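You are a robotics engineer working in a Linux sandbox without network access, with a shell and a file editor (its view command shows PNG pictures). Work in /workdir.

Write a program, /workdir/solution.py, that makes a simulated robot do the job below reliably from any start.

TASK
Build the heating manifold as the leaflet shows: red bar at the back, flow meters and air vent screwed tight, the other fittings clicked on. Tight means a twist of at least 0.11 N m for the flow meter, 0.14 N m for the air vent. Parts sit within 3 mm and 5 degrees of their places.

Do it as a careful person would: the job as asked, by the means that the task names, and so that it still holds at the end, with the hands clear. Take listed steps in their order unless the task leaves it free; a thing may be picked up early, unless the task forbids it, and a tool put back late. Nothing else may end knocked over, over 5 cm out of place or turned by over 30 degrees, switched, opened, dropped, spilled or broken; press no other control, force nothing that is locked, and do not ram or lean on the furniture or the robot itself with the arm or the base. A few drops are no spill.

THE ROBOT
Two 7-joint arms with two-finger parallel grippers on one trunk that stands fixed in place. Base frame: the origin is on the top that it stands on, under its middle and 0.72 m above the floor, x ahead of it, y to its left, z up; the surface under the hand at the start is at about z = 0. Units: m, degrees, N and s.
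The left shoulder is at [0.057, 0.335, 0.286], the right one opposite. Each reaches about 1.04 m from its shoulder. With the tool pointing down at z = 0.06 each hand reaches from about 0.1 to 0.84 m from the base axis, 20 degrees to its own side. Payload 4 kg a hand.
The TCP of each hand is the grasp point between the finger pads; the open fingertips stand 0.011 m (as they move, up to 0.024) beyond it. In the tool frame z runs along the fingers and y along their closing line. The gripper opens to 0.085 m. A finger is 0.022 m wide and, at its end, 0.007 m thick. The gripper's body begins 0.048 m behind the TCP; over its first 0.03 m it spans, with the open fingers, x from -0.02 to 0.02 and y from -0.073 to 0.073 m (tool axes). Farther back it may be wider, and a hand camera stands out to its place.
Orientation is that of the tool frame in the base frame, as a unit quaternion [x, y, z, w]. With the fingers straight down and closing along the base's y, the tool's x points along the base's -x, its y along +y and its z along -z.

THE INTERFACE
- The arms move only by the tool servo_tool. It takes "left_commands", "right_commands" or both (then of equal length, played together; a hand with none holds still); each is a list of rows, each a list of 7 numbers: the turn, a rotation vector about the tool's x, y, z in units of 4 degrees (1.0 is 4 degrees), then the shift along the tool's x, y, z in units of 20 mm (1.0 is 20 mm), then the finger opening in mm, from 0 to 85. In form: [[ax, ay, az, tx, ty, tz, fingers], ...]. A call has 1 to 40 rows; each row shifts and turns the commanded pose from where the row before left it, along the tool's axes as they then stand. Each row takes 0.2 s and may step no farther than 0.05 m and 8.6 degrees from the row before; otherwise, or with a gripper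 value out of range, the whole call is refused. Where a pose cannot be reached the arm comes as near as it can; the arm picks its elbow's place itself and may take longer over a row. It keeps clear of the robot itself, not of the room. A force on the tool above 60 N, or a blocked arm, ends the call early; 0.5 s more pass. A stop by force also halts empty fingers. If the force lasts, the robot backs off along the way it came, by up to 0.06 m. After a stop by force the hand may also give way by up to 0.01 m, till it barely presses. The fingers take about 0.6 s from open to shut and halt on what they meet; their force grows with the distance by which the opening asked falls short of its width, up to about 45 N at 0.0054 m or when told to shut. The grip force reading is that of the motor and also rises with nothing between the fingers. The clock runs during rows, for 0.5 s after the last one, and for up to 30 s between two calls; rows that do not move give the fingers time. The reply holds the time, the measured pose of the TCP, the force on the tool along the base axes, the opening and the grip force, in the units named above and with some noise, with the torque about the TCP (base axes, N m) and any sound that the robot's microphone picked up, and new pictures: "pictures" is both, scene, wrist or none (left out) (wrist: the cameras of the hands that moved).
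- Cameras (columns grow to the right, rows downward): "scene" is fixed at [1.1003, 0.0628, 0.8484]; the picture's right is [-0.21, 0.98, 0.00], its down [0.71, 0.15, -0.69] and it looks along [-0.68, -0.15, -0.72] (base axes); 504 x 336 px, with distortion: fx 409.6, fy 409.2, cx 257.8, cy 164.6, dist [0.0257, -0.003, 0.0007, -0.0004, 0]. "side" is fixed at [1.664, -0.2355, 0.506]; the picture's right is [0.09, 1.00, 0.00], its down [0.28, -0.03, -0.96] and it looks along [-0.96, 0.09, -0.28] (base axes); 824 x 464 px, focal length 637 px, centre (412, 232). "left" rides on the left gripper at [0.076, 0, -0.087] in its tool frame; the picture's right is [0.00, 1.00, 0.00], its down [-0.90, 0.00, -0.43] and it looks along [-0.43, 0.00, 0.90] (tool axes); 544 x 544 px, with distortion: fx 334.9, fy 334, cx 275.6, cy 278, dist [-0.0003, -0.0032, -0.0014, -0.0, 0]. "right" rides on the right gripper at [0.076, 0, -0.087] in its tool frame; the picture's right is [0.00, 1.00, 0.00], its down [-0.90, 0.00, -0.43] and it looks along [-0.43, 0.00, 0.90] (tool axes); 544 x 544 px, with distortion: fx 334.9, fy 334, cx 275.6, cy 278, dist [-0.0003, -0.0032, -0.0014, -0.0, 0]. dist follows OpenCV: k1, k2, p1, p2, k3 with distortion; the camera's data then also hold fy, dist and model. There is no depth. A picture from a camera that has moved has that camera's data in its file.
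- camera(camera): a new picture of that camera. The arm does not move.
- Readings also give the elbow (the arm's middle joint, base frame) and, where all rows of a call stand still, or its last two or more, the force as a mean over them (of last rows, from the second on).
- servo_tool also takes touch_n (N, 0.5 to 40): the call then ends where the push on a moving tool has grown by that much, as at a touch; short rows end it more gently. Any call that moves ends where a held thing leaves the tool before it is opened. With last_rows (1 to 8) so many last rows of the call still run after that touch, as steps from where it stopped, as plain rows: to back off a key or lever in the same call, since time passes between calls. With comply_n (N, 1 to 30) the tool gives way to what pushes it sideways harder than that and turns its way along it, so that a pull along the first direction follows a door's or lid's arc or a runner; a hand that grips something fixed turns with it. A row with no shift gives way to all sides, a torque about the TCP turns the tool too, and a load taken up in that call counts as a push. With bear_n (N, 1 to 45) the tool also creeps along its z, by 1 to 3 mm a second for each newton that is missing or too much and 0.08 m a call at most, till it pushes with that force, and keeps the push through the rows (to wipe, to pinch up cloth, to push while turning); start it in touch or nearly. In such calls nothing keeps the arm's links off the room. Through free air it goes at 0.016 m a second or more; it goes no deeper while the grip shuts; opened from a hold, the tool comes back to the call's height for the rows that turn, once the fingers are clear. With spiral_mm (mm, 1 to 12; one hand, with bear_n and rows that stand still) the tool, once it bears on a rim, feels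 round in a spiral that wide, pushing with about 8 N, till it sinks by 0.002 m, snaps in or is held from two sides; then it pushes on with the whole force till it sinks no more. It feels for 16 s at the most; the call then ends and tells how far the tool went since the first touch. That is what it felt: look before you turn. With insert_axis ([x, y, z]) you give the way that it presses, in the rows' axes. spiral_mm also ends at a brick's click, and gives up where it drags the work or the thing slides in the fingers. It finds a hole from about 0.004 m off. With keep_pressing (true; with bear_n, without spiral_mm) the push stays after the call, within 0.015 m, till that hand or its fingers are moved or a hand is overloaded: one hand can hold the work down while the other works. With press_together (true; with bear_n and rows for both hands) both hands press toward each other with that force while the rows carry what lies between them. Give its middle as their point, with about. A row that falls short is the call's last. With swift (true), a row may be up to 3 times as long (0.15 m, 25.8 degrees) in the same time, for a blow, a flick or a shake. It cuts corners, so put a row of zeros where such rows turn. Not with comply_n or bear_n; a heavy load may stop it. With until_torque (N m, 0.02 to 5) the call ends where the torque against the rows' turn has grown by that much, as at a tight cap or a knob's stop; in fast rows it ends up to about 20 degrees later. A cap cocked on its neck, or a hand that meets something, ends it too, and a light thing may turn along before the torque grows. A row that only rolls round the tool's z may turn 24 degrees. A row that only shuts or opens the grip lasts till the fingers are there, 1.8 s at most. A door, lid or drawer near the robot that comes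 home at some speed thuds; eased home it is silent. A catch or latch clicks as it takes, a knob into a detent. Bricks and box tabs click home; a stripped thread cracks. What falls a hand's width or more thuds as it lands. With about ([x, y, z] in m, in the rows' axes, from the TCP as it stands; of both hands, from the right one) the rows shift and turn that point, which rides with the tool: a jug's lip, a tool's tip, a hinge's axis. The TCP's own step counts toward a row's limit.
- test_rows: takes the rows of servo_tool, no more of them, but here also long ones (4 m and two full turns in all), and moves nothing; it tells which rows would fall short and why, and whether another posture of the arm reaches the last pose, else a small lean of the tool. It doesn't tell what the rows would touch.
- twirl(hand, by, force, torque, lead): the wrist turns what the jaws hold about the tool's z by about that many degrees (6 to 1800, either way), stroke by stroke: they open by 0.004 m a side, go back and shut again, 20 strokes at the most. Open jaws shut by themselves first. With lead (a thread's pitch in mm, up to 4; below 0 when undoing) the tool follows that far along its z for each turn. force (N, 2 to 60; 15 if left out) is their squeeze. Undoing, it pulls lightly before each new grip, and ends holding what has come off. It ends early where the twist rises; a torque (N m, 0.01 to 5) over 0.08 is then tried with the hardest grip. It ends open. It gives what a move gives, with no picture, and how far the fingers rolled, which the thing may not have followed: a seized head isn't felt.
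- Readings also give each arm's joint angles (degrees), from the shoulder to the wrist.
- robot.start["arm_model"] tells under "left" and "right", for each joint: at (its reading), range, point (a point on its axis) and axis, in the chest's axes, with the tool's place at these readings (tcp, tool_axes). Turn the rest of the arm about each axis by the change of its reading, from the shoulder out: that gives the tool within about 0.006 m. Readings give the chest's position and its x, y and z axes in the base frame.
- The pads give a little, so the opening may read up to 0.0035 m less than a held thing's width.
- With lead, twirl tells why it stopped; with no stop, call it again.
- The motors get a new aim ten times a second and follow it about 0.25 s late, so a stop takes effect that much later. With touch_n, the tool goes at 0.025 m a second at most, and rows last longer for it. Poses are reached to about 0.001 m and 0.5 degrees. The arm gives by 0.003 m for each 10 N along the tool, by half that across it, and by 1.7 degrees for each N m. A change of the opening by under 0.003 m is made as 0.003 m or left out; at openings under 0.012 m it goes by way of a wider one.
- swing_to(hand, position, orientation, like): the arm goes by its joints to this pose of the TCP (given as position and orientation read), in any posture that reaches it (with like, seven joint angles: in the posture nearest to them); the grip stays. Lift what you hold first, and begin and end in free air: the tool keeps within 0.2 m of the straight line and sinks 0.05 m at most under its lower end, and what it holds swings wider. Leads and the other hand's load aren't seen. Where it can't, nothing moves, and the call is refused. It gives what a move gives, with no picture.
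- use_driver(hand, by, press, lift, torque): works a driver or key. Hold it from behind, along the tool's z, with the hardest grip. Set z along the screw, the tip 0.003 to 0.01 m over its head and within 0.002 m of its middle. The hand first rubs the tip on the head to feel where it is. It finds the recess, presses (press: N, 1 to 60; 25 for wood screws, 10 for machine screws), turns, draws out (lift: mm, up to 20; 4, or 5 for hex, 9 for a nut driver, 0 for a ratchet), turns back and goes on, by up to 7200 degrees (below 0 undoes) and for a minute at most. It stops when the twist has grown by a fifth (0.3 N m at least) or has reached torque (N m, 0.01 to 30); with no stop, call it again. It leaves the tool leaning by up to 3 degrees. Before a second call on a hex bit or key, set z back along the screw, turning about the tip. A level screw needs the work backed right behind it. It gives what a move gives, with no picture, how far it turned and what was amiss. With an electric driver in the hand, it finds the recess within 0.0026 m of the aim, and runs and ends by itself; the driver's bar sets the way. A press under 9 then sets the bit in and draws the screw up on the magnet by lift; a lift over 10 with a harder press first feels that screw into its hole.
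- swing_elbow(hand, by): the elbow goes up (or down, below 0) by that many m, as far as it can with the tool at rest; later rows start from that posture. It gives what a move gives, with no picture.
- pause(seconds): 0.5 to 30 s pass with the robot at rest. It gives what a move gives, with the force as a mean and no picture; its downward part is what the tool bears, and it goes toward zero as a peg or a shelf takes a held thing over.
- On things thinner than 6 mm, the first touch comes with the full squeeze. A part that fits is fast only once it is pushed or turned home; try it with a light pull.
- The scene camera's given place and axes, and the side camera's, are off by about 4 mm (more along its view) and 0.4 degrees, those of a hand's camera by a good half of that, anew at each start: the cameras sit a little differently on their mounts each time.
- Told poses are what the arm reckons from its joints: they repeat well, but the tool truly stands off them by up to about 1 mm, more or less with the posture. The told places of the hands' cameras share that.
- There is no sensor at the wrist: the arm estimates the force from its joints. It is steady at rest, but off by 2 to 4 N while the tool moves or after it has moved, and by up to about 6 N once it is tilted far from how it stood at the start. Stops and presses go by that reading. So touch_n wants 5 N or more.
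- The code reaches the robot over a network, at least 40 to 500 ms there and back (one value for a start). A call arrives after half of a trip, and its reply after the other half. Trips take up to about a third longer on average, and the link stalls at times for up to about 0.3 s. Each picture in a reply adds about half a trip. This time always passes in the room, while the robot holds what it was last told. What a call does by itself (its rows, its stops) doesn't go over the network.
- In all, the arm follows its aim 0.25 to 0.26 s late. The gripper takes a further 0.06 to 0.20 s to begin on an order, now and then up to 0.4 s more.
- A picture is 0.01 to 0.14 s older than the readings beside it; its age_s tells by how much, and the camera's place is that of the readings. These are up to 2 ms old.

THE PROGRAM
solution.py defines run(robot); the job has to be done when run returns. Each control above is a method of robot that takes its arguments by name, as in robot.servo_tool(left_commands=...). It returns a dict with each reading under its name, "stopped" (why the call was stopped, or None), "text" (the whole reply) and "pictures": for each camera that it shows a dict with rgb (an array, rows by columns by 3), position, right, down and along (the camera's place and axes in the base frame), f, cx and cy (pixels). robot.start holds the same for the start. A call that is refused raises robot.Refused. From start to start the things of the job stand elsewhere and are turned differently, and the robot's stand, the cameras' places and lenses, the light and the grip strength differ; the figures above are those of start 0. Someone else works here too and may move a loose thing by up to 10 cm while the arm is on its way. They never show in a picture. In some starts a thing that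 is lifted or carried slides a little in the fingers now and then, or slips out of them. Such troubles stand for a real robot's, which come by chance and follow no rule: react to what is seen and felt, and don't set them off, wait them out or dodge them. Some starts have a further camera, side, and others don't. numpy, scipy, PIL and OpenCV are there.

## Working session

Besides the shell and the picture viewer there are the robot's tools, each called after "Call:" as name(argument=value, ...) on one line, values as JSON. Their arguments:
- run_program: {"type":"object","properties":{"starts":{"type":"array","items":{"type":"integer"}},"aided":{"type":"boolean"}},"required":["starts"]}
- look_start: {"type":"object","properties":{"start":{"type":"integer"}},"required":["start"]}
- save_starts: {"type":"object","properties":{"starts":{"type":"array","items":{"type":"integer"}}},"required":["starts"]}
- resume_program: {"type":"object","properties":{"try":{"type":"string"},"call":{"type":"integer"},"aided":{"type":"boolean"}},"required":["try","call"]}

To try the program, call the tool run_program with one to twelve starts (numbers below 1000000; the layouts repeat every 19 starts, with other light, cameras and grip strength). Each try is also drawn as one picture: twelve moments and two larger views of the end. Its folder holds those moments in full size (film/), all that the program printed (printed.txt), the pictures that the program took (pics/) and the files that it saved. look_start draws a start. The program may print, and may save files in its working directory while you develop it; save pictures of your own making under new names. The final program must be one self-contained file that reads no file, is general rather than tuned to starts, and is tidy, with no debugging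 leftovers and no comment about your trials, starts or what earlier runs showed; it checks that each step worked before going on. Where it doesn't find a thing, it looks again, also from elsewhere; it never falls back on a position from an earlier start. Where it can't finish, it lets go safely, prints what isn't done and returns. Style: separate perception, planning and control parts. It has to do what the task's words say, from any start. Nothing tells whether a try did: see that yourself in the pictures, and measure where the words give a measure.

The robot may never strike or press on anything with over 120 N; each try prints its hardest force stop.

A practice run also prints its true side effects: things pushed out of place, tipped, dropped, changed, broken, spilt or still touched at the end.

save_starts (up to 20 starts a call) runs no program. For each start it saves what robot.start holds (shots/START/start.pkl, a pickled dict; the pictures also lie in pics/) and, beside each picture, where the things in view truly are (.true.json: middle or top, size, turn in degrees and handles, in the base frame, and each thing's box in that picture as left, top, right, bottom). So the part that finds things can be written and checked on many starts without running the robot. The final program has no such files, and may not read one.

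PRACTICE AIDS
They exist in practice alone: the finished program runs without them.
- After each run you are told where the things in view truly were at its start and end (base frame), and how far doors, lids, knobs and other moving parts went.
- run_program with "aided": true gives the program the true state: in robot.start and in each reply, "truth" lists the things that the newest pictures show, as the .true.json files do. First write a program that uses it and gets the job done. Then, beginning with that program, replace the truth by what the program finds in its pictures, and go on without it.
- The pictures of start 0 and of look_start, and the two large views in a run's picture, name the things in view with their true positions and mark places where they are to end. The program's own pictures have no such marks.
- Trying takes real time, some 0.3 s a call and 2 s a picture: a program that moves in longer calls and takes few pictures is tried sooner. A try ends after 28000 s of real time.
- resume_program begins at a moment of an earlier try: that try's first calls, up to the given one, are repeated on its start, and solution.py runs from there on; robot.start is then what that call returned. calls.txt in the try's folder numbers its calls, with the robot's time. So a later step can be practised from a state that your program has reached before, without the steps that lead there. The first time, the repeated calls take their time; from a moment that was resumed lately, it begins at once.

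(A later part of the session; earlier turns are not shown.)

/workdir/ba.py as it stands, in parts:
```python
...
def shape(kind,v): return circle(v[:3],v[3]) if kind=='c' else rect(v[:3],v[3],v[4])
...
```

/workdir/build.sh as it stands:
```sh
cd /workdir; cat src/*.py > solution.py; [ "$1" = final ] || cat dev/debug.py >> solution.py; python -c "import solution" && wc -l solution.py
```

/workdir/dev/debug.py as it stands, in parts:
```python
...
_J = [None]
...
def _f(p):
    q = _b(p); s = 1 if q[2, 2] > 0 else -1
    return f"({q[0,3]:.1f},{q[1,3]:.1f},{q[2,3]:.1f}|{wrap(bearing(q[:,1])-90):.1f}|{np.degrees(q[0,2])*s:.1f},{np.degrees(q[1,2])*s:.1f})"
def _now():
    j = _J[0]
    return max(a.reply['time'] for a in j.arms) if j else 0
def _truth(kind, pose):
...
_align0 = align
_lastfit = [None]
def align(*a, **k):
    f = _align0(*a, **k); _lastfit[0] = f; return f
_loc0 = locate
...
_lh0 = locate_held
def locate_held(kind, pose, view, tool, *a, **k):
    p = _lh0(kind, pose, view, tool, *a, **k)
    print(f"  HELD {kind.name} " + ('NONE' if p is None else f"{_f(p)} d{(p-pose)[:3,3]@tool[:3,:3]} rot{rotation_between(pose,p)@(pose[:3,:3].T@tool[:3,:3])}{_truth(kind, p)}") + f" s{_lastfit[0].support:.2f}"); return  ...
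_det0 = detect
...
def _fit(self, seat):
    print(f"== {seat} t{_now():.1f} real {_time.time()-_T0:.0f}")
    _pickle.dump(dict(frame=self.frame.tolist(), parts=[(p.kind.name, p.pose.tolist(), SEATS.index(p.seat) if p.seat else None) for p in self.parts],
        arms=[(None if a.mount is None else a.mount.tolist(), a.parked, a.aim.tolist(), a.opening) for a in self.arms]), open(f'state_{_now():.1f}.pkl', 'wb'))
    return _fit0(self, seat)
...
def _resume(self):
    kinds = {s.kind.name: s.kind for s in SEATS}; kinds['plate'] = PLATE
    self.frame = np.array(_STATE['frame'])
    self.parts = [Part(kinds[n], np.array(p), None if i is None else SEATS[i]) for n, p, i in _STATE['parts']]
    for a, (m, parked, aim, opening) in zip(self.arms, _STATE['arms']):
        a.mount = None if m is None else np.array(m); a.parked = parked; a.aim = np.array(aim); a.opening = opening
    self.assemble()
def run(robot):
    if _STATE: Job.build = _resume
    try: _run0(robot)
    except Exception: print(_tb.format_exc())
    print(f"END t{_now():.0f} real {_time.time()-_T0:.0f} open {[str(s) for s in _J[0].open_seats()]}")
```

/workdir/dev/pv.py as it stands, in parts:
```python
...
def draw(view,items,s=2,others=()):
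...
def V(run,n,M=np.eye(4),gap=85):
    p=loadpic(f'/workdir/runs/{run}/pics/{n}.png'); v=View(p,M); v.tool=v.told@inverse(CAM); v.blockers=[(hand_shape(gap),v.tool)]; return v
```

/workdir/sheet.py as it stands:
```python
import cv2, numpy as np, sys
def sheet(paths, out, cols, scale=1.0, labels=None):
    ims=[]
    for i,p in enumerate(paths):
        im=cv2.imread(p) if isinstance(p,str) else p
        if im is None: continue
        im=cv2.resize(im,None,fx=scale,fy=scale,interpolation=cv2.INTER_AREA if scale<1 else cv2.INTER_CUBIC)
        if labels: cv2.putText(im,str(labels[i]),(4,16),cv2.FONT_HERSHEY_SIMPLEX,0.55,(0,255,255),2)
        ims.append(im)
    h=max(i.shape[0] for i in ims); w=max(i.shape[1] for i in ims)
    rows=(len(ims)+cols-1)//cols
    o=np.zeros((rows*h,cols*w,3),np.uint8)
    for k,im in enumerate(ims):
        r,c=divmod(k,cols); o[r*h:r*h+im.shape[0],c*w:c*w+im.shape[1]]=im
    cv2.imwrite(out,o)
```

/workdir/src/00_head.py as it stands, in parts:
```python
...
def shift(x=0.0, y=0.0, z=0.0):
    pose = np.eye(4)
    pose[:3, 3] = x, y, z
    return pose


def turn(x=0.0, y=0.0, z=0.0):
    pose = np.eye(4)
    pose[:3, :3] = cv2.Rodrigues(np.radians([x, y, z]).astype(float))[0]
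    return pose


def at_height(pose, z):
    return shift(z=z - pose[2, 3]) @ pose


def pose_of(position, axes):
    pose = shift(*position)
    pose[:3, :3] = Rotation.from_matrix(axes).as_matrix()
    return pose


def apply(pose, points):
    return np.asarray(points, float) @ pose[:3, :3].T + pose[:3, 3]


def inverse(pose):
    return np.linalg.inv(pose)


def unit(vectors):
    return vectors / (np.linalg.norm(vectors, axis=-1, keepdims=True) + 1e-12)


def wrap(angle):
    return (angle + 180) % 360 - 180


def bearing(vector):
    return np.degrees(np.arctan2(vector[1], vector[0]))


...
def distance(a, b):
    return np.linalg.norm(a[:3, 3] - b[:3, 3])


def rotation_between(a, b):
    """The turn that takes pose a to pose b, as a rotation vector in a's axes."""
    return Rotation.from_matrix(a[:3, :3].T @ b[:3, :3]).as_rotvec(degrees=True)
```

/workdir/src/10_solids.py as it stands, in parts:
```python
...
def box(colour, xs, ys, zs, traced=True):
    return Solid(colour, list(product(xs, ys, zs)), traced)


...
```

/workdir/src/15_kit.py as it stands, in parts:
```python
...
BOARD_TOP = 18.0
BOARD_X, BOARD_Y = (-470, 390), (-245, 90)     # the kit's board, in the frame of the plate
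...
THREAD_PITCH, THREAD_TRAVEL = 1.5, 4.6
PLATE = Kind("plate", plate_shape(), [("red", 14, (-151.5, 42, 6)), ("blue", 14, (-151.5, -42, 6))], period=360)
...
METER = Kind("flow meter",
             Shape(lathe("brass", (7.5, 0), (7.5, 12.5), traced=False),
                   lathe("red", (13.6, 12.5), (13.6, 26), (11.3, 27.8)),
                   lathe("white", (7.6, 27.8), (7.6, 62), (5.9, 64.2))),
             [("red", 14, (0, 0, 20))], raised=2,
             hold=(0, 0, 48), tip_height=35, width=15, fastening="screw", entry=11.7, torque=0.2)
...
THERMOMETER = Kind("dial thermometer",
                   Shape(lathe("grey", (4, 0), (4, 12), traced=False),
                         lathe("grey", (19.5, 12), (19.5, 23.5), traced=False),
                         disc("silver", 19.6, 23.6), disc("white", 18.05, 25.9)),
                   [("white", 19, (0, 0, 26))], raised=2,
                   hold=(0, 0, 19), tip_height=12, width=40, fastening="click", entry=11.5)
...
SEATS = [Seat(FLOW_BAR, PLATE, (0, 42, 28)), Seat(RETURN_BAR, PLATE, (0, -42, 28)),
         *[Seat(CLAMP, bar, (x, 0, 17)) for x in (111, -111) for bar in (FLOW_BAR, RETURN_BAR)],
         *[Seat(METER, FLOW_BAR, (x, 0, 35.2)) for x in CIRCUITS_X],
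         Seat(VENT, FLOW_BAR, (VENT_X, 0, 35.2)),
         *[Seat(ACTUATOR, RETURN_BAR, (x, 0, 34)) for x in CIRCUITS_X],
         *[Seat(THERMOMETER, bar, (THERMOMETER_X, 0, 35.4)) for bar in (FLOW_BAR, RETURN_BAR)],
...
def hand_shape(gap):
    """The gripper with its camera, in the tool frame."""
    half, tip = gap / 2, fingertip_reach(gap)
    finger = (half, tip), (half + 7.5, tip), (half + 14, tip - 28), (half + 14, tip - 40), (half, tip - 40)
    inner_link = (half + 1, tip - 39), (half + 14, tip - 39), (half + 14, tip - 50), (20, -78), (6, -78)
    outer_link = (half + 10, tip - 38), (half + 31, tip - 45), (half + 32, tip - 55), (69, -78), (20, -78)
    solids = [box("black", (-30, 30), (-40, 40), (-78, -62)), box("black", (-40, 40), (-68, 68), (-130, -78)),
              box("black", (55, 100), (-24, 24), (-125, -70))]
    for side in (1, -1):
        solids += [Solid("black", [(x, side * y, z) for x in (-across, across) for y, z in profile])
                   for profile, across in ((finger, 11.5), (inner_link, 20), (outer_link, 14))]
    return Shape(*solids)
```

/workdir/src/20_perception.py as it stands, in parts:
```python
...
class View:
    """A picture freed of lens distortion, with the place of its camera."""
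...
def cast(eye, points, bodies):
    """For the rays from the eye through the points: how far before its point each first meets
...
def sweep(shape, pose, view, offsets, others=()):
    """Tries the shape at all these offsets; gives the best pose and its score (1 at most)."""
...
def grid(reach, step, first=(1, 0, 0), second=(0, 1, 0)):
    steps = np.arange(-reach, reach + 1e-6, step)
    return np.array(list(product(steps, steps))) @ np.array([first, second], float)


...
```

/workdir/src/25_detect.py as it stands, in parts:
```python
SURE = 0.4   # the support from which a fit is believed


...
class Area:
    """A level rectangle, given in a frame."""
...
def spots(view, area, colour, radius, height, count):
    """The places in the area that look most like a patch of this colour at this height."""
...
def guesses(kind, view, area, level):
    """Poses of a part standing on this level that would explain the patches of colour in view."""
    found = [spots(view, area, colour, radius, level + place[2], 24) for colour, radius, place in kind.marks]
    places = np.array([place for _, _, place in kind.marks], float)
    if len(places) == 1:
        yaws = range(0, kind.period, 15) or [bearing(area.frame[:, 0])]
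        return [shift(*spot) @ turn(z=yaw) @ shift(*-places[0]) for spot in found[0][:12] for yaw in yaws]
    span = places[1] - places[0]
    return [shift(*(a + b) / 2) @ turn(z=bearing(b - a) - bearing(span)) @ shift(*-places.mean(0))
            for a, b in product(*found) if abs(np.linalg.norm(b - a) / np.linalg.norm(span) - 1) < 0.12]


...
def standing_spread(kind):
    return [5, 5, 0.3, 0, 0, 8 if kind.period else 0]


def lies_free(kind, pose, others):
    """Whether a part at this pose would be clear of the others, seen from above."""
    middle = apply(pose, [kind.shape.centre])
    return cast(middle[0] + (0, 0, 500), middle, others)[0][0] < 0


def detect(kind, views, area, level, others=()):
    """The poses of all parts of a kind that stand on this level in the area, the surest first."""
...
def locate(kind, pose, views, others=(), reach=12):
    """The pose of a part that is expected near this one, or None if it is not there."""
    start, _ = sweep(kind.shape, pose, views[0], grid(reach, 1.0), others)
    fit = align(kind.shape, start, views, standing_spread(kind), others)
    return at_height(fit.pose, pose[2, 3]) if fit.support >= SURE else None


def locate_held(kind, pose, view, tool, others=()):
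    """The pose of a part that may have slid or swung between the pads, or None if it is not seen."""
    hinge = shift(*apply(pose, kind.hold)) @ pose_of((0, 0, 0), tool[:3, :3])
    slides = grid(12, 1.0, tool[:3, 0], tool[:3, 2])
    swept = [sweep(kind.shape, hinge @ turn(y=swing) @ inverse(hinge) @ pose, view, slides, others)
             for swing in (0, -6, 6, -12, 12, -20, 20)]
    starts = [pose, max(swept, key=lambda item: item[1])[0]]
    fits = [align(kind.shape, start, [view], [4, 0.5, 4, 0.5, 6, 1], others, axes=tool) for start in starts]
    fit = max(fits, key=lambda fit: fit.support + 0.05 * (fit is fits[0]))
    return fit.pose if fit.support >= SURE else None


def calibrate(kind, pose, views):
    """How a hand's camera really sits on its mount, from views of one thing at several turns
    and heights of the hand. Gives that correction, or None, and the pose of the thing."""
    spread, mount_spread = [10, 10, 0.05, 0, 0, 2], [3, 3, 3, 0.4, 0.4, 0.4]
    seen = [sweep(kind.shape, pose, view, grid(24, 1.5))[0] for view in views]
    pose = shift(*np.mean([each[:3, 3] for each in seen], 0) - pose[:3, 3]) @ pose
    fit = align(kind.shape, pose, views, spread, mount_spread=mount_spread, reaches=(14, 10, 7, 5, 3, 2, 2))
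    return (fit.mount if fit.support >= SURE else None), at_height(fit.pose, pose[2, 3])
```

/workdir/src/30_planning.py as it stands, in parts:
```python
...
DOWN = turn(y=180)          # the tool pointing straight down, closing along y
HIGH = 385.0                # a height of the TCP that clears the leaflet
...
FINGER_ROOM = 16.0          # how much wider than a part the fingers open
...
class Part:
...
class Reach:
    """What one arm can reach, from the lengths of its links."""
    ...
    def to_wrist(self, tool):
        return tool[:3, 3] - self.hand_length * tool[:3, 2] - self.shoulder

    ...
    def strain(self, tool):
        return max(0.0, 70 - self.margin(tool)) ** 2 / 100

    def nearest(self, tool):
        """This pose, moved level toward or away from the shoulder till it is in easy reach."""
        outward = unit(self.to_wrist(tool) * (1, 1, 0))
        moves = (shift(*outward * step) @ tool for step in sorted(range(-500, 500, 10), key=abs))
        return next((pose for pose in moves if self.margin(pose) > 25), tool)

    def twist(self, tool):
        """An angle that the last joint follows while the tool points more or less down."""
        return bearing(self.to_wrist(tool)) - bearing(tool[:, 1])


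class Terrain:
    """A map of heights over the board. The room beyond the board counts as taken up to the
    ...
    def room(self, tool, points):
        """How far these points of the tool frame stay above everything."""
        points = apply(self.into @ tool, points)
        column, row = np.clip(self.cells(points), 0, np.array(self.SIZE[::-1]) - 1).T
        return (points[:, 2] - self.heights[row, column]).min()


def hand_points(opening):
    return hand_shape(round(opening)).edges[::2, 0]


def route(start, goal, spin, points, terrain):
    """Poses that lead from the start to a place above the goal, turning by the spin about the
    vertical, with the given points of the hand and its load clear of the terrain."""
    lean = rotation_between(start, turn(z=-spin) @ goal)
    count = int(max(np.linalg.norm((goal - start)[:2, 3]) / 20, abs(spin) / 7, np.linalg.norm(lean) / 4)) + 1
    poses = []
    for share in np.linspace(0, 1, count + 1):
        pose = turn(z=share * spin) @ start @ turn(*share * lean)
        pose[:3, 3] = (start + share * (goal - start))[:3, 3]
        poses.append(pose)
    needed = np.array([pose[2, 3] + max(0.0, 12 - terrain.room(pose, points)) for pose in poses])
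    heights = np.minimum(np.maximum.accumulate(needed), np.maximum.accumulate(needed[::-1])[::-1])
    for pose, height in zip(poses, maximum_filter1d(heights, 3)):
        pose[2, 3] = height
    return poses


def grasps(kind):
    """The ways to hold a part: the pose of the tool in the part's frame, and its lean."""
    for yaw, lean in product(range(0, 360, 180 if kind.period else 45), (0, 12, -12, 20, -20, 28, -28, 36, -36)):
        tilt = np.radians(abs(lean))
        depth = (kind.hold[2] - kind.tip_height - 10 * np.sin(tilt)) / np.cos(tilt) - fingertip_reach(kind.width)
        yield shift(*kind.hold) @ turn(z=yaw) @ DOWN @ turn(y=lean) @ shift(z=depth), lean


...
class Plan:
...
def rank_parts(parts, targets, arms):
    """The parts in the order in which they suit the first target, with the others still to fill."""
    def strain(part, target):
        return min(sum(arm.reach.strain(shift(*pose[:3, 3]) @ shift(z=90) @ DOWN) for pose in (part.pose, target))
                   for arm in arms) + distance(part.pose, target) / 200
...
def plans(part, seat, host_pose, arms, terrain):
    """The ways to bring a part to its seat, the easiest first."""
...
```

View /workdir/v/a.png

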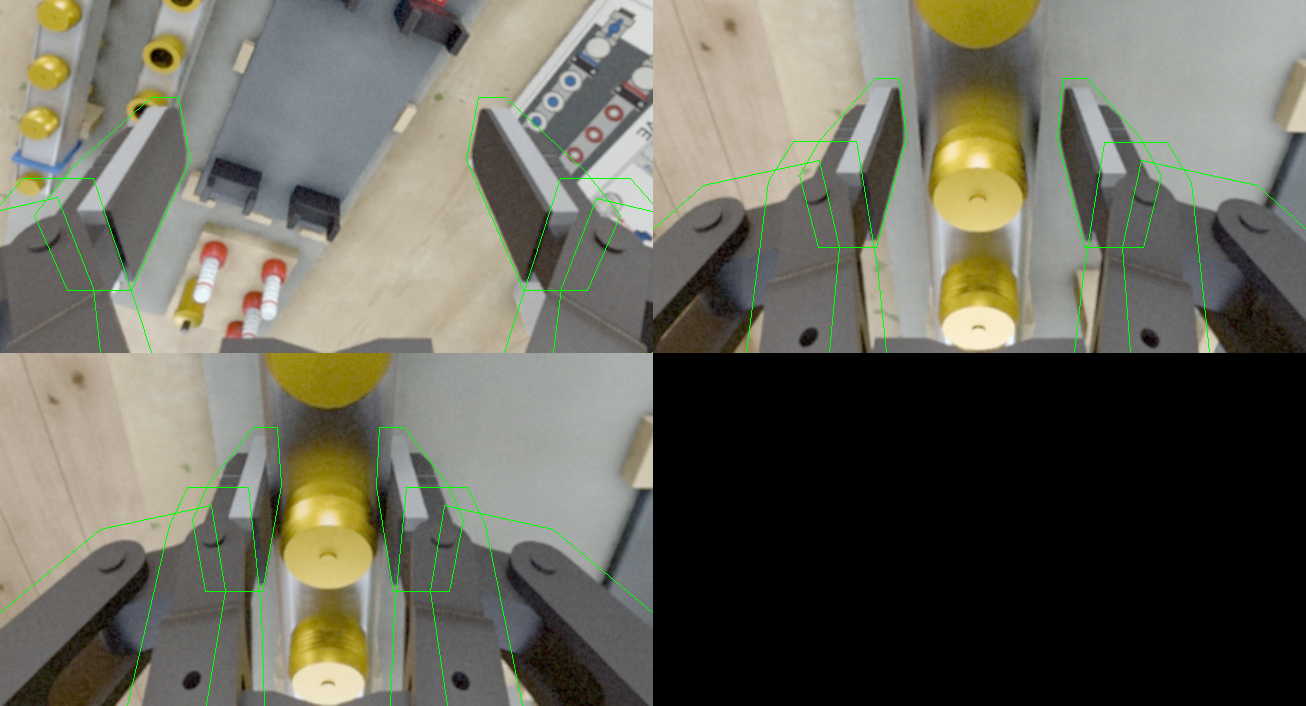

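```bash
cd /workdir && cat > src/40_control.py <<'E'
# ======================================================================================
# Control: moving one arm, and what it feels, hears and sees
# ======================================================================================

class Mishap(Exception):
    """A step did not work as planned."""


class Arm:
    STIFFNESS = 3.3         # N for each mm that the aim lies beyond the tool
    MAX_ROWS = 40

    def __init__(self, robot, side):
        self.robot, self.side = robot, side
        self.reach = Reach(robot.start, side)
        self.mount = None   # the correction of its camera's place, once that is measured
        self.parked = False
        self._read(robot.start)
        self.opening = min(self.gap, 85.0)

    def _read(self, reply):
        self.reply = reply
        self.pose = pose_of(1000 * np.array(reply[f"{self.side}_position"]),
                            Rotation.from_quat(reply[f"{self.side}_orientation"]).as_matrix())
        self.gap = 1000 * reply[f"{self.side}_finger_gap"]
        self.load = reply[f"{self.side}_contact_force"][2]
        self.roll = self.reach.roll_sign * reply[f"{self.side}_joint angles"][6]

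    def _call(self, control, **arguments):
        """Gives the reason why the call ended early, if it did."""
        try:
            self._read(control(**arguments))
        except self.robot.Refused as refusal:
            raise Mishap(f"the {self.side} arm refused: {refusal}") from refusal
        return self.reply["stopped"]

    def _servo(self, rows, **options):
        return self._call(self.robot.servo_tool, **{f"{self.side}_commands": rows}, **options)

    def _rows(self, poses, step):
        rows, last = [], self.pose
        for pose in poses:
            rotation = rotation_between(last, pose)
            count = int(max(distance(last, pose) / step, np.linalg.norm(rotation) / 8)) + 1
            for k in range(count):
                axes = (last @ turn(*rotation * k / count))[:3, :3]
                rows.append([*rotation / count / 4, *(pose - last)[:3, 3] @ axes / count / 20, self.opening])
            last = pose
        return np.array(rows).tolist()

    def _still(self, count):
        return [[0.0] * 6 + [float(self.opening)]] * count

    def heard(self, sound):
        return any(sound in line for line in self.reply["text"].splitlines() if "heard" in line)

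    def holds(self, kind):
        return self.opening == 0 and abs(self.gap - kind.width) < 3.5

    def is_at(self, pose, length, angle):
        return distance(self.pose, pose) < length and np.linalg.norm(rotation_between(self.pose, pose)) < angle

    def roll_at(self, tool):
        """About where the last joint would stand with the tool there."""
        return wrap(self.roll + self.reach.twist(tool) - self.reach.twist(self.pose))

    def spin(self, start, goal):
        """The turn about the vertical from start to goal that keeps the last joint within its range."""
        swing = wrap(bearing(self.reach.to_wrist(goal)) - bearing(self.reach.to_wrist(start)))
        return swing - (self.roll_at(goal) - self.roll_at(start))

    def follow(self, poses, step=35.0):
        """Moves through these poses in free air."""
        for path in (poses, poses[-1:]):
            rows = self._rows(path, step) + self._still(2)
            for first in range(0, len(rows), self.MAX_ROWS):
                if self._servo(rows[first:first + self.MAX_ROWS]):
                    raise Mishap(f"the {self.side} arm was stopped: {self.reply['stopped']}")
            if self.is_at(poses[-1], 5.0, 2.0):
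                return
        raise Mishap(f"the {self.side} arm fell short of its aim")

    def lower(self, goal, step=5.0, touch=7.0):
        """Lines up over the goal and goes straight down to it; tells whether it met something."""
        above = at_height(goal, max(self.pose[2, 3] - 1.5, goal[2, 3]))
        length = distance(self.pose, above) + distance(above, goal)
        rows = self._rows([above, above, goal], max(step, length / 30))
        return bool(self._servo(rows + self._still(1), touch_n=touch))

    def nudge(self, x=0.0, y=0.0, z=0.0, step=1.0):
        """Shifts the aim slowly, whatever the tool may be pressing on."""
        return self._servo(self._rows([shift(x, y, z) @ self.pose], step) + self._still(2))

    def press(self, force, lowest):
        """Pushes down harder and harder till something snaps in; tells whether it did. Gives up
        at this force, or where the tool has sunk to the lowest height."""
        snapped = self.heard("snap")
        for _ in range(12):
            if snapped or self.load > force - 1.5 or self.pose[2, 3] < lowest:
                break
            stopped = self.nudge(z=-np.clip(force - self.load, 4, 11) / self.STIFFNESS)
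            snapped = self.heard("snap")
            if stopped:
                break
        self.ease()
        return snapped

    def ease(self):
        """Takes nearly all of the push off."""
        for _ in range(3):
            if self.load > 7:
                self.nudge(z=self.load / self.STIFFNESS, step=4.0)

    def feel_in(self, force):
        """Feels round in a spiral for the hole under the held part, and pushes it in."""
        self._servo(self._still(2), bear_n=force, spiral_mm=4, insert_axis=(-self.pose[2, :3]).tolist())
        snapped = self.heard("snap")
        self.ease()
        return snapped

    def set_fingers(self, opening):
        if opening != self.opening:
            self.opening = float(opening)
            self._servo(self._still(1))

    def twirl(self, by, torque):
        """Screws in what is between the fingers; gives how far they rolled and whether it is tight."""
        self._call(self.robot.twirl, hand=self.side, by=by, force=45, torque=torque, lead=THREAD_PITCH)
        self.opening = min(self.gap, 85.0)
        return self.reply.get("fingers rolled", 0.0), "torque asked for" in self.reply["text"]

    def raise_elbow(self):
        self._call(self.robot.swing_elbow, hand=self.side, by=0.3)

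    def look(self):
        self._servo(self._still(1), pictures="wrist")
        mount = np.eye(4) if self.mount is None else self.mount
        return View(self.reply["pictures"][self.side], mount, [(hand_shape(round(self.gap)), self.pose)])


E
cat > src/50_job.py <<'E'
# ======================================================================================
# The job
# ======================================================================================

class Job:
    ATTEMPTS = 5

    def __init__(self, robot):
        self.robot = robot
        self.arms = [Arm(robot, side) for side in ("left", "right")]
        self.frame = None       # the plate's frame as first seen, brought down to the table
        self.parts = []
        self.held = None        # the part in the working hand, and the grasp on it
        self.grasp = None

    # ---- what is known -------------------------------------------------------------

    def host(self, seat):
        return next(part for part in self.parts if part.kind is seat.host)

    def target(self, seat):
        return self.host(seat).pose @ shift(*seat.place)

    def loose(self, kind):
        return [part for part in self.parts if part.kind is kind and not part.seat]

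    def open_seats(self):
        return [seat for seat in SEATS if all(part.seat is not seat for part in self.parts)]

    def neighbours(self, part):
        return [other.body for other in self.parts if other is not part and distance(other.pose, part.pose) < 330]

    def terrain(self, without=None, floor=BOARD_TOP + METER.shape.height + 2, margin=16):
        return Terrain(self.frame, [part for part in self.parts if part is not without], floor, margin)

    # ---- getting about -------------------------------------------------------------

    def fly(self, arm, goal):
        """Goes to a pose by way of the free air above everything."""
        start, end = (at_height(pose, max(HIGH, pose[2, 3])) for pose in (arm.pose, goal))
        arm.follow([start, *straight_way(start, end, arm.spin(start, end)), end, goal])

    def travel(self, arm, goal):
        """Goes to a place above the goal, no higher than the things on the way call for."""
        points = hand_points(arm.gap if self.held else arm.opening)
        if self.held:
            points = np.r_[points, apply(inverse(self.grasp), self.held.kind.shape.corners)]
        arm.follow(route(arm.pose, goal, arm.spin(arm.pose, goal), points, self.terrain(self.held)))

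    def pointing_down(self, arm, position, roll):
        """The pose at this position with the tool down and the last joint at this angle."""
        pose = shift(*position) @ DOWN
        return shift(*position) @ turn(z=arm.roll_at(pose) - roll) @ DOWN

    def over_board(self, arm, x, y, z):
        """The pose nearest to this place of the board, closing across the bars."""
        poses = [arm.reach.nearest(self.frame @ shift(x, y, z) @ turn(z=yaw) @ DOWN) for yaw in (0, 180)]
        return min(poses, key=lambda pose: abs(arm.roll_at(pose)))

    def doorway(self, arm):
        """Where an arm comes down over the board and goes up from it."""
        def awkwardness(x):
            return abs(np.linalg.norm((apply(self.frame, (x, -90, 0)) - arm.reach.shoulder)[:2]) - 470)
        return self.over_board(arm, min(range(-350, 300, 25), key=awkwardness), -90, 260)

    def park(self, arm):
        if arm.parked:
            return
        if arm.mount is not None:
            self.travel(arm, self.doorway(arm))
        shoulder = arm.reach.shoulder
        position = shoulder[0] + 320, shoulder[1] + 270 * np.sign(shoulder[1]), HIGH
        self.fly(arm, self.pointing_down(arm, position, np.clip(arm.roll, -90, 90)))
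        arm.parked = True

    def use(self, arm):
        """Makes this the working arm, with the other out of the way."""
        for other in self.arms:
            if other is not arm:
                self.park(other)
        if arm.parked:
            self.fly(arm, self.doorway(arm))
            arm.parked = False
        if arm.mount is None:
            self.calibrate(arm)

    # ---- looking -------------------------------------------------------------------

    def overviews(self):
        """Views of the whole table: from the fixed cameras, then from the hands."""
        for camera in ("scene", "side"):
            if camera in self.robot.start["pictures"]:
                yield View(self.robot.camera(camera=camera)["pictures"][camera])
        for arm in self.arms:
            for x, y in product((550, 330), (300, 100, -100)):
                pose = self.pointing_down(arm, (x, y * np.sign(arm.reach.shoulder[1]), HIGH), 0)
                arm.parked = False
                self.fly(arm, arm.reach.nearest(pose))
                yield arm.look()
            self.park(arm)

    def find_plate(self):
        for arm in self.arms:
            self.park(arm)
        for view in self.overviews():
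            for pose in detect(PLATE, [view], Area(np.eye(4), (0, 1000), (-750, 750)), BOARD_TOP):
                self.parts.append(Part(PLATE, pose))
                self.frame = shift(*pose[:2, 3]) @ turn(z=bearing(pose[:, 0]))
                return
        raise Mishap("the plate is nowhere to be seen")

    def calibrate(self, arm):
        plate = self.parts[0]
        spot = min((apply(self.frame, (x, -50, 240)) for x in range(-130, 120, 20)),
                   key=lambda spot: arm.reach.strain(shift(*spot) @ DOWN))
        views = []
        for drop, rolls in ((0, (-120, -40, 40, 120)), (100, (120, 40, -40, -120))):
            for roll in rolls:
                self.travel(arm, self.pointing_down(arm, spot - (0, 0, drop), roll))
                views.append(arm.look())
        arm.mount, plate.pose = calibrate(PLATE, plate.pose, views)
        if arm.mount is None:
            raise Mishap(f"the {arm.side} camera could not be checked against the plate")

    def views_from(self, places, height=260):
        """Pictures from above these places of the board, each by the arm that gets there best."""
        def taker(place):
            pose = self.frame @ shift(*place, height) @ DOWN
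            return min(self.arms, key=lambda arm: arm.reach.strain(pose) + 12 * arm.parked)
        views = []
        for arm, place in sorted(((taker(place), place) for place in places), key=lambda job: (job[0].parked, job[0].side)):
            self.use(arm)
            arm.set_fingers(85)
            self.travel(arm, self.over_board(arm, *place, height))
            views.append(arm.look())
        return views

    def survey(self, kinds, places):
        """Looks the board over and replaces what is known of the loose parts of these kinds."""
        views = self.views_from(places)
        for kind in kinds:
            self.parts = [part for part in self.parts if part.kind is not kind or part.seat]
            wanted = sum(seat.kind is kind for seat in self.open_seats())
            others = [part.body for part in self.parts]
            poses = detect(kind, views, Area(self.frame, BOARD_X, BOARD_Y), BOARD_TOP + kind.raised, others)
            self.parts += [Part(kind, pose) for pose in poses[:wanted]]

    def look_again(self, part, views, reach=12):
        pose = locate(part.kind, part.pose, views, self.neighbours(part), reach)
        if pose is None:
            raise Mishap(f"the {part.kind.name} is not where it was")
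        part.pose = pose

    def measure_saddles(self, plan):
        """Locates the plate from where the bar is to go: the bar will hide the saddles."""
        arm, plate, views = plan.arm, self.parts[0], []
        tool = at_height(plate.pose @ plan.place @ plan.grasp, 160)
        arm.set_fingers(85)
        for along in (-90, 70):
            self.travel(arm, arm.reach.nearest(shift(*along * plate.pose[:3, 0]) @ tool))
            views.append(arm.look())
        self.look_again(plate, views, reach=4)

    def check_grasp(self, arm, view):
        """Makes sure that the part is still in the hand and notes how it sits; tells whether it has slid."""
        part = self.held
        if not arm.holds(part.kind):
            raise Mishap(f"the {part.kind.name} is not in the fingers")
        part.pose, slid = locate_held(part.kind, arm.pose @ inverse(self.grasp), view, arm.pose)
        self.grasp = inverse(part.pose) @ arm.pose
        return slid

    # ---- the steps of fitting one part ---------------------------------------------

    def choose(self, seat):
        kind = seat.kind
        targets = [self.target(other) for other in self.open_seats() if other.kind is kind]
        if not self.loose(kind):
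            raise Mishap(f"no {kind.name} was seen")
        for part in rank_parts(self.loose(kind), targets, self.arms):
            terrain = self.terrain(part, floor=BOARD_TOP, margin=2)
            for plan in plans(part, seat, self.host(seat).pose, self.arms, terrain):
                return plan
        raise Mishap(f"no {kind.name} can be reached")

    def pick(self, plan):
        arm, part = plan.arm, plan.part
        arm.set_fingers(part.kind.width + FINGER_ROOM)
        self.travel(arm, part.pose @ plan.grasp)
        self.look_again(part, [arm.look()])
        if arm.lower(part.pose @ plan.grasp):
            raise Mishap(f"the fingers met something beside the {part.kind.name}")
        self.look_again(part, [arm.look()], reach=4)
        error = (part.pose @ plan.grasp - arm.pose)[:2, 3]
        if np.linalg.norm(error) > 0.8:
            arm.nudge(*error)
        arm.set_fingers(0)
        if not arm.holds(part.kind):
            raise Mishap(f"the fingers missed the {part.kind.name}")
        self.held, self.grasp = part, inverse(part.pose) @ arm.pose

    def carry(self, plan, seat):
        """Brings the held part to just above its seat."""
        arm, host, kind = plan.arm, self.host(seat), seat.kind
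        goal = host.pose @ plan.place @ self.grasp
        aside = -40 * unit(goal[:3, 0] * (1, 1, 0)) * (host.kind is not PLATE)
        self.travel(arm, shift(*aside) @ goal)
        view = arm.look()
        self.check_grasp(arm, view)
        if host.kind is not PLATE:
            self.look_again(host, [view], reach=3)
        self.travel(arm, host.pose @ plan.place @ self.grasp)
        for _ in range(4):
            if arm.lower(shift(z=kind.entry + 6) @ host.pose @ plan.place @ self.grasp):
                raise Mishap(f"the {kind.name} met something above its seat")
            if not self.check_grasp(arm, arm.look()):
                return

    def insert(self, plan, seat, touch):
        """Lowers the held part till it bears; gives how far it then stands above its seat."""
        plan.arm.lower(shift(z=-4) @ self.host(seat).pose @ plan.place @ self.grasp, step=2, touch=touch)
        return self.height_over_seat(plan.arm, seat)

    def height_over_seat(self, arm, seat):
        """Reckoned at the pads, as the part may have swung between them."""
        return apply(arm.pose @ inverse(self.grasp), seat.kind.hold)[2] - apply(self.target(seat), seat.kind.hold)[2]

    def set_down(self, plan, seat):
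        if self.insert(plan, seat, touch=9) > 3.5:
            plan.arm.feel_in(15)
        if self.height_over_seat(plan.arm, seat) > 3.5:
            raise Mishap(f"the {seat.kind.name} did not go down into its saddles")

    def click_on(self, plan, seat):
        arm = plan.arm
        height = self.insert(plan, seat, touch=7)
        if arm.press(46, lowest=arm.pose[2, 3] - height - 4):
            return
        raise Mishap(f"the {seat.kind.name} did not click")

    def screw_in(self, plan, seat):
        arm, kind = plan.arm, seat.kind
        if self.insert(plan, seat, touch=6) > THREAD_TRAVEL + 3:
            arm.feel_in(10)
        if self.height_over_seat(arm, seat) > THREAD_TRAVEL + 3:
            raise Mishap(f"the {kind.name} did not enter its socket")
        turned = 0.0
        for _ in range(4):
            rolled, tight = arm.twirl(1500, kind.torque)
            turned += rolled
            if tight:
                return
        raise Mishap(f"the {kind.name} did not come tight")

    def let_go(self, arm):
        arm.ease()
        if self.held:
            arm.set_fingers(self.held.kind.width + 12)
        self.held = None

    def inspect(self, plan, seat):
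        arm, part, host = plan.arm, plan.part, self.host(seat)
        part.pose = host.pose @ plan.place
        self.travel(arm, shift(z=30) @ part.pose @ plan.grasp)
        if seat.kind.fastening == "screw":
            arm.raise_elbow()
        self.look_again(part, [arm.look()], reach=4)
        if distance(part.pose, host.pose @ plan.place) > 2.8:
            raise Mishap(f"the {seat.kind.name} does not sit in its place")
        part.seat = seat

    def fetch(self, seat):
        plan = self.choose(seat)
        self.use(plan.arm)
        if seat.host is PLATE:
            self.measure_saddles(plan)
        self.pick(plan)
        return plan

    def back_off(self):
        """Lifts the working hand clear; a part that is still in its fingers stays there."""
        for arm in self.arms:
            if not arm.parked:
                arm.ease()
                if not (self.held and arm.holds(self.held.kind)):
                    self.held = None
                    arm.set_fingers(min(85, arm.gap + 12))
                arm.follow([shift(z=30) @ arm.pose], step=10)

    def fit(self, seat):
        fasten = {"rest": self.set_down, "click": self.click_on, "screw": self.screw_in}[seat.kind.fastening]
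        for attempt in range(self.ATTEMPTS):
            try:
                if attempt:
                    self.back_off()
                if attempt and not self.held:
                    self.survey([seat.kind], [(x, (-75, -140, 0)[attempt % 3]) for x in (-340, -130, 80, 290)])
                if not self.held:
                    plan = self.fetch(seat)
                self.carry(plan, seat)
                fasten(plan, seat)
                self.let_go(plan.arm)
                self.inspect(plan, seat)
                return
            except Mishap as mishap:
                print(f"{seat}: {mishap}")
        raise Mishap(f"gave up on the {seat}")

    def build(self):
        self.find_plate()
        self.survey(dict.fromkeys(seat.kind for seat in SEATS), [(x, -75) for x in (-340, -130, 80, 290)])
        self.assemble()

    def assemble(self):
        for seat in self.open_seats():
            self.fit(seat)
        for arm in self.arms:
            self.park(arm)


def run(robot):
    job = Job(robot)
    job.build()
E
python - <<'E'
def sub(p,a,b,n=1):
    s=open(p).read(); assert a in s,(p,a); open(p,'w').write(s.replace(a,b))
sub('src/15_kit.py','box("black", (-30, 30), (-40, 40), (-78, -62))','box("black", (-37, 37), (-40, 40), (-78, -64))')
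s=open('src/30_planning.py').read()
i=s.index('def route('); j=s.index('def grasps(')
s=s[:i]+'''def straight_way(start, goal, spin):
    """Poses along the line from start to goal, turning by the spin about the vertical."""
    lean = rotation_between(start, turn(z=-spin) @ goal)
    count = int(max(np.linalg.norm((goal - start)[:2, 3]) / 20, abs(spin) / 7, np.linalg.norm(lean) / 4)) + 1
    poses = []
    for share in np.linspace(0, 1, count + 1):
        pose = turn(z=share * spin) @ start @ turn(*share * lean)
        pose[:3, 3] = (start + share * (goal - start))[:3, 3]
        poses.append(pose)
    return poses


def route(start, goal, spin, points, terrain):
    """Poses that lead up from the start and over to a place above the goal, with the given
    points of the hand and its load clear of the terrain."""
    poses = straight_way(start, goal, spin)
    needed = np.array([pose[2, 3] + max(0.0, 12 - terrain.room(pose, points)) for pose in poses])
    heights = np.minimum(np.maximum.accumulate(needed), np.maximum.accumulate(needed[::-1])[::-1])
    heights = maximum_filter1d(heights, 3)
    rise = [at_height(start, z) for z in np.arange(heights[0], start[2, 3] + 3, -15)[::-1]]
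    return rise + [at_height(pose, z) for pose, z in zip(poses, heights)]


'''+s[j:]
open('src/30_planning.py','w').write(s)
s=open('src/25_detect.py').read()
i=s.index('def locate_held('); j=s.index('def calibrate(')
s=s[:i]+'''def locate_held(kind, pose, view, tool):
    """The pose of a part in the fingers, and whether it has slid or swung between the pads."""
    settled = align(kind.shape, pose, [view], [1, 1, 0.01, 0, 0, 0.3 * bool(kind.period)], reaches=(5, 4, 3, 3))
    hinge = pose_of(apply(pose, kind.hold), tool[:3, :3])
    slides = grid(12, 1.0, tool[:3, 0], tool[:3, 2])
    swept = [sweep(kind.shape, hinge @ turn(y=swing) @ inverse(hinge) @ pose, view, slides)
             for swing in (0, -6, 6, -12, 12, -20, 20)]
    starts = [pose, max(swept, key=lambda item: item[1])[0]]
    slid = max((align(kind.shape, start, [view], [4, 0.5, 4, 0.2, 6, 0.2], axes=tool) for start in starts),
               key=lambda fit: fit.support)
    if slid.support > max(LIKELY, settled.support + 0.1):
        return slid.pose, True
    return (settled.pose if settled.support > LIKELY else pose), False


'''+s[j:]
s=s.replace("SURE = 0.4   # the support from which a fit is believed\n","SURE = 0.4      # the support from which a find is believed\nLIKELY = 0.27   # the same for a part that is expected there\n")
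s=s.replace("if fit.support >= SURE else None\n\n\ndef locate_held","if fit.support >= LIKELY else None\n\n\ndef locate_held")
s=s.replace("""    middle = apply(pose, [kind.shape.centre])
    return cast(middle[0] + (0, 0, 500), middle, others)[0][0] < 0""","""    foot = apply(pose, [(0, 0, 3)])
    return cast(foot[0] + (0, 0, 500), foot, others)[0][0] < 0""").replace("def lies_free(kind, pose, others)","def lies_free(pose, others)").replace("lies_free(kind, pose, others)","lies_free(pose, others)")
open('src/25_detect.py','w').write(s)
sub('dev/debug.py',"""    p = _lh0(kind, pose, view, tool, *a, **k)
    print(f"  HELD {kind.name} " + ('NONE' if p is None else f"{_f(p)} d{(p-pose)[:3,3]@tool[:3,:3]} rot{rotation_between(pose,p)@(pose[:3,:3].T@tool[:3,:3])}{_truth(kind, p)}") + f" s{_lastfit[0].support:.2f}"); return p""",
"""    del _fits[:]
    p, slid = _lh0(kind, pose, view, tool, *a, **k)
    print(f"  HELD {kind.name} {'SLID' if slid else ''} {_f(p)} d{(p-pose)[:3,3]@tool[:3,:3]} rot{rotation_between(pose,p)@(pose[:3,:3].T@tool[:3,:3])}{_truth(kind, p)} s", *[f"{f.support:.2f}" for f in _fits]); return p, slid""")
sub('dev/debug.py',"_lastfit[0] = f; return f","_lastfit[0] = f; _fits.append(f); del _fits[:-5]; return f")
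sub('dev/debug.py',"_lastfit = [None]","_lastfit = [None]; _fits = []")
sub('dev/debug.py',"a.parked, a.aim.tolist(), a.opening","a.parked, a.opening")
sub('dev/debug.py',"(m, parked, aim, opening)","(m, parked, opening)")
sub('dev/debug.py'," a.aim = np.array(aim);","")
sub('dev/debug.py',"print(f\"END t{_now():.0f} real {_time.time()-_T0:.0f} open {[str(s) for s in _J[0].open_seats()]}\")","print('.\\n' * 800 + f\"END t{_now():.0f} real {_time.time()-_T0:.0f} cpu {_time.process_time():.0f} open {len(_J[0].open_seats())}\")")
sub('dev/debug.py',"'.\\n' * 800","' ' * 1500 + '\\n'")
E
sh build.sh; ls runs/018_start2/pics | grep png | sed -n 5,30p | tr '\n' ' '
```

```text
1227 solution.py
005_scene.png 009_left.png 012_left.png 014_left.png 017_left.png 020_left.png 022_left.png 025_left.png 028_left.png 033_left.png 040_right.png 043_right.png 045_right.png 048_right.png 051_right.png 053_right.png 056_right.png 059_right.png 064_right.png 067_right.png 071_right.png 077_right.png 079_right.png 083_right.png 086_right.png 090_right.png 
```

```bash
cd /workdir && cat > dev/d4.py <<'E'
exec(open('/workdir/dev/pv.py').read())
ML=shift(-2.1, -0.21, -3.41)@turn(-0.35, -0.2, -0.12); MR=shift(-0.48, 3.22, 0.91)@turn(-0.29, 0.03, -0.09)
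F=shift(408.0,-51.4,0)@turn(z=134.7)
vs=[V('018_start2',n,ML if 'left' in n else MR) for n in ('033_left','064_right','067_right','071_right')]
items=[(THERMOMETER.shape,F@shift(x,-115.7,20)) for x in (220.1,300.1)]
for s,p in items: print([round(align(s,p,[v],standing_spread(THERMOMETER)).support,2) for v in vs], align(s,p,vs,standing_spread(THERMOMETER)).support)
sheet([draw(v,items,1) for v in vs],'v/a.png',2)
E
python dev/d4.py
```

```text
[np.float64(0.66), 0.0, np.float64(0.59), np.float64(0.65)] 0.683342741081265
[np.float64(0.66), 0.0, 0.0, np.float64(0.49)] 0.6117905006410203
```

View /workdir/v/a.png

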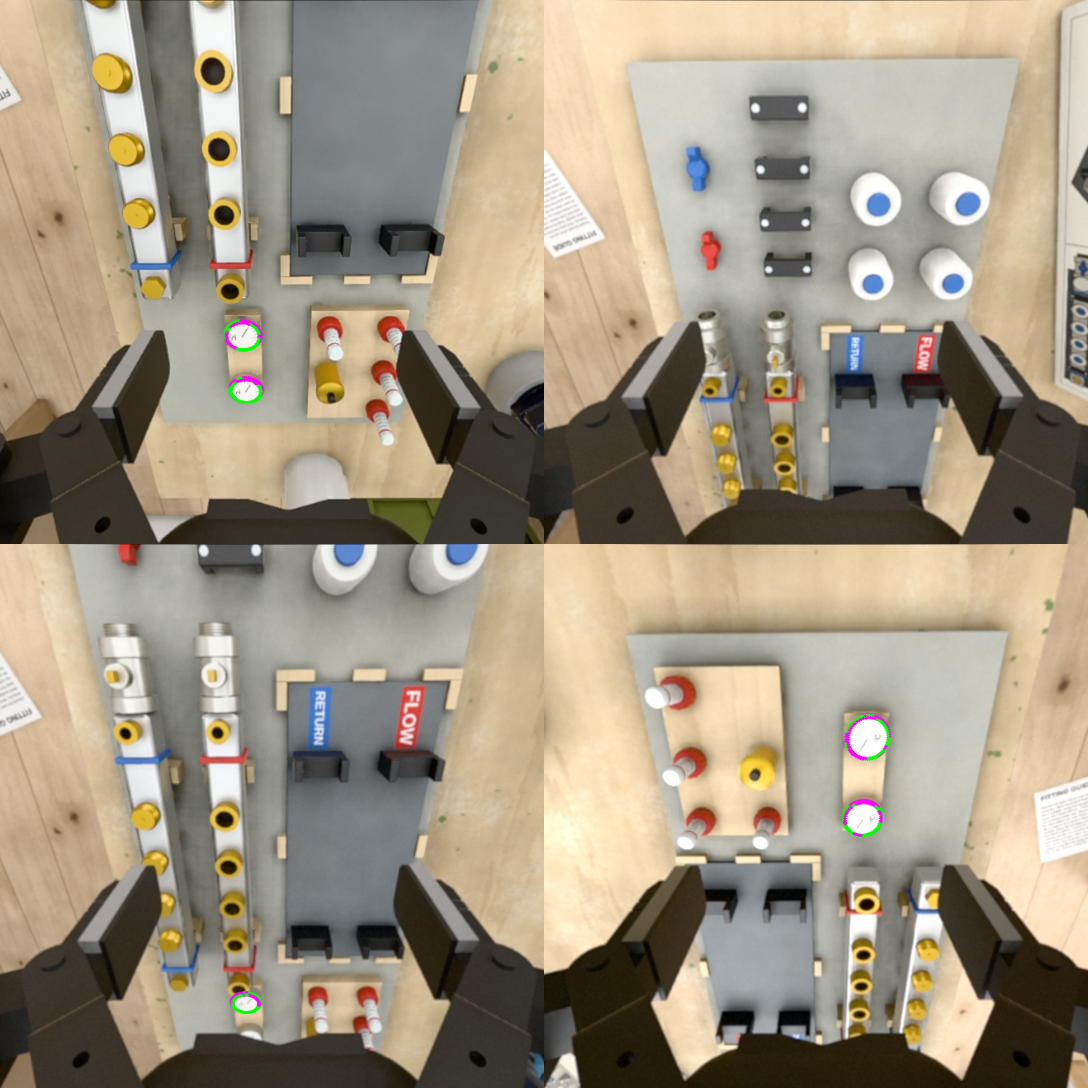

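```bash
cd /workdir && cat >> dev/d4.py <<'E'
area=Area(F,BOARD_X,BOARD_Y)
for v in vs:
    s=spots(v,area,'white',19,46,40); b=apply(inverse(F),s)
    for i,q in enumerate(b):
        if min(np.hypot(q[0]-x,q[1]+115.7) for x in (220,300))<25:
            print(i,q.round(),sweep(THERMOMETER.shape,shift(*s[i][:2],20),v,grid(7.5,1.5))[1])
    print()
E
python dev/d4.py
```

```text
[np.float64(0.66), 0.0, np.float64(0.59), np.float64(0.65)] 0.683342741081265
[np.float64(0.66), 0.0, 0.0, np.float64(0.49)] 0.6117905006410203
10 [ 222. -116.   46.] 0.9333285124187538
17 [ 301. -116.   46.] 0.8920981848871187


9 [ 222. -112.   46.] 0.8800520988410641
11 [ 286. -104.   46.] 0.0

14 [ 218. -116.   46.] 0.9057723931229219
16 [ 298. -116.   46.] 0.8067171751627638
```

```bash
cd /workdir && python - <<'E'
def sub(p,a,b,n=1):
    s=open(p).read(); assert a in s,(p,a); open(p,'w').write(s.replace(a,b))
sub('src/25_detect.py','found[0][:12]','found[0]')
sub('src/25_detect.py','level + place[2], 24)','level + place[2], 16 if kind.period == 180 and len(kind.marks) == 1 else 30)')
sub('src/25_detect.py','16 if kind.period == 180 and len(kind.marks) == 1 else 30','28')
E
sh build.sh
```

```text
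1227 solution.py
```

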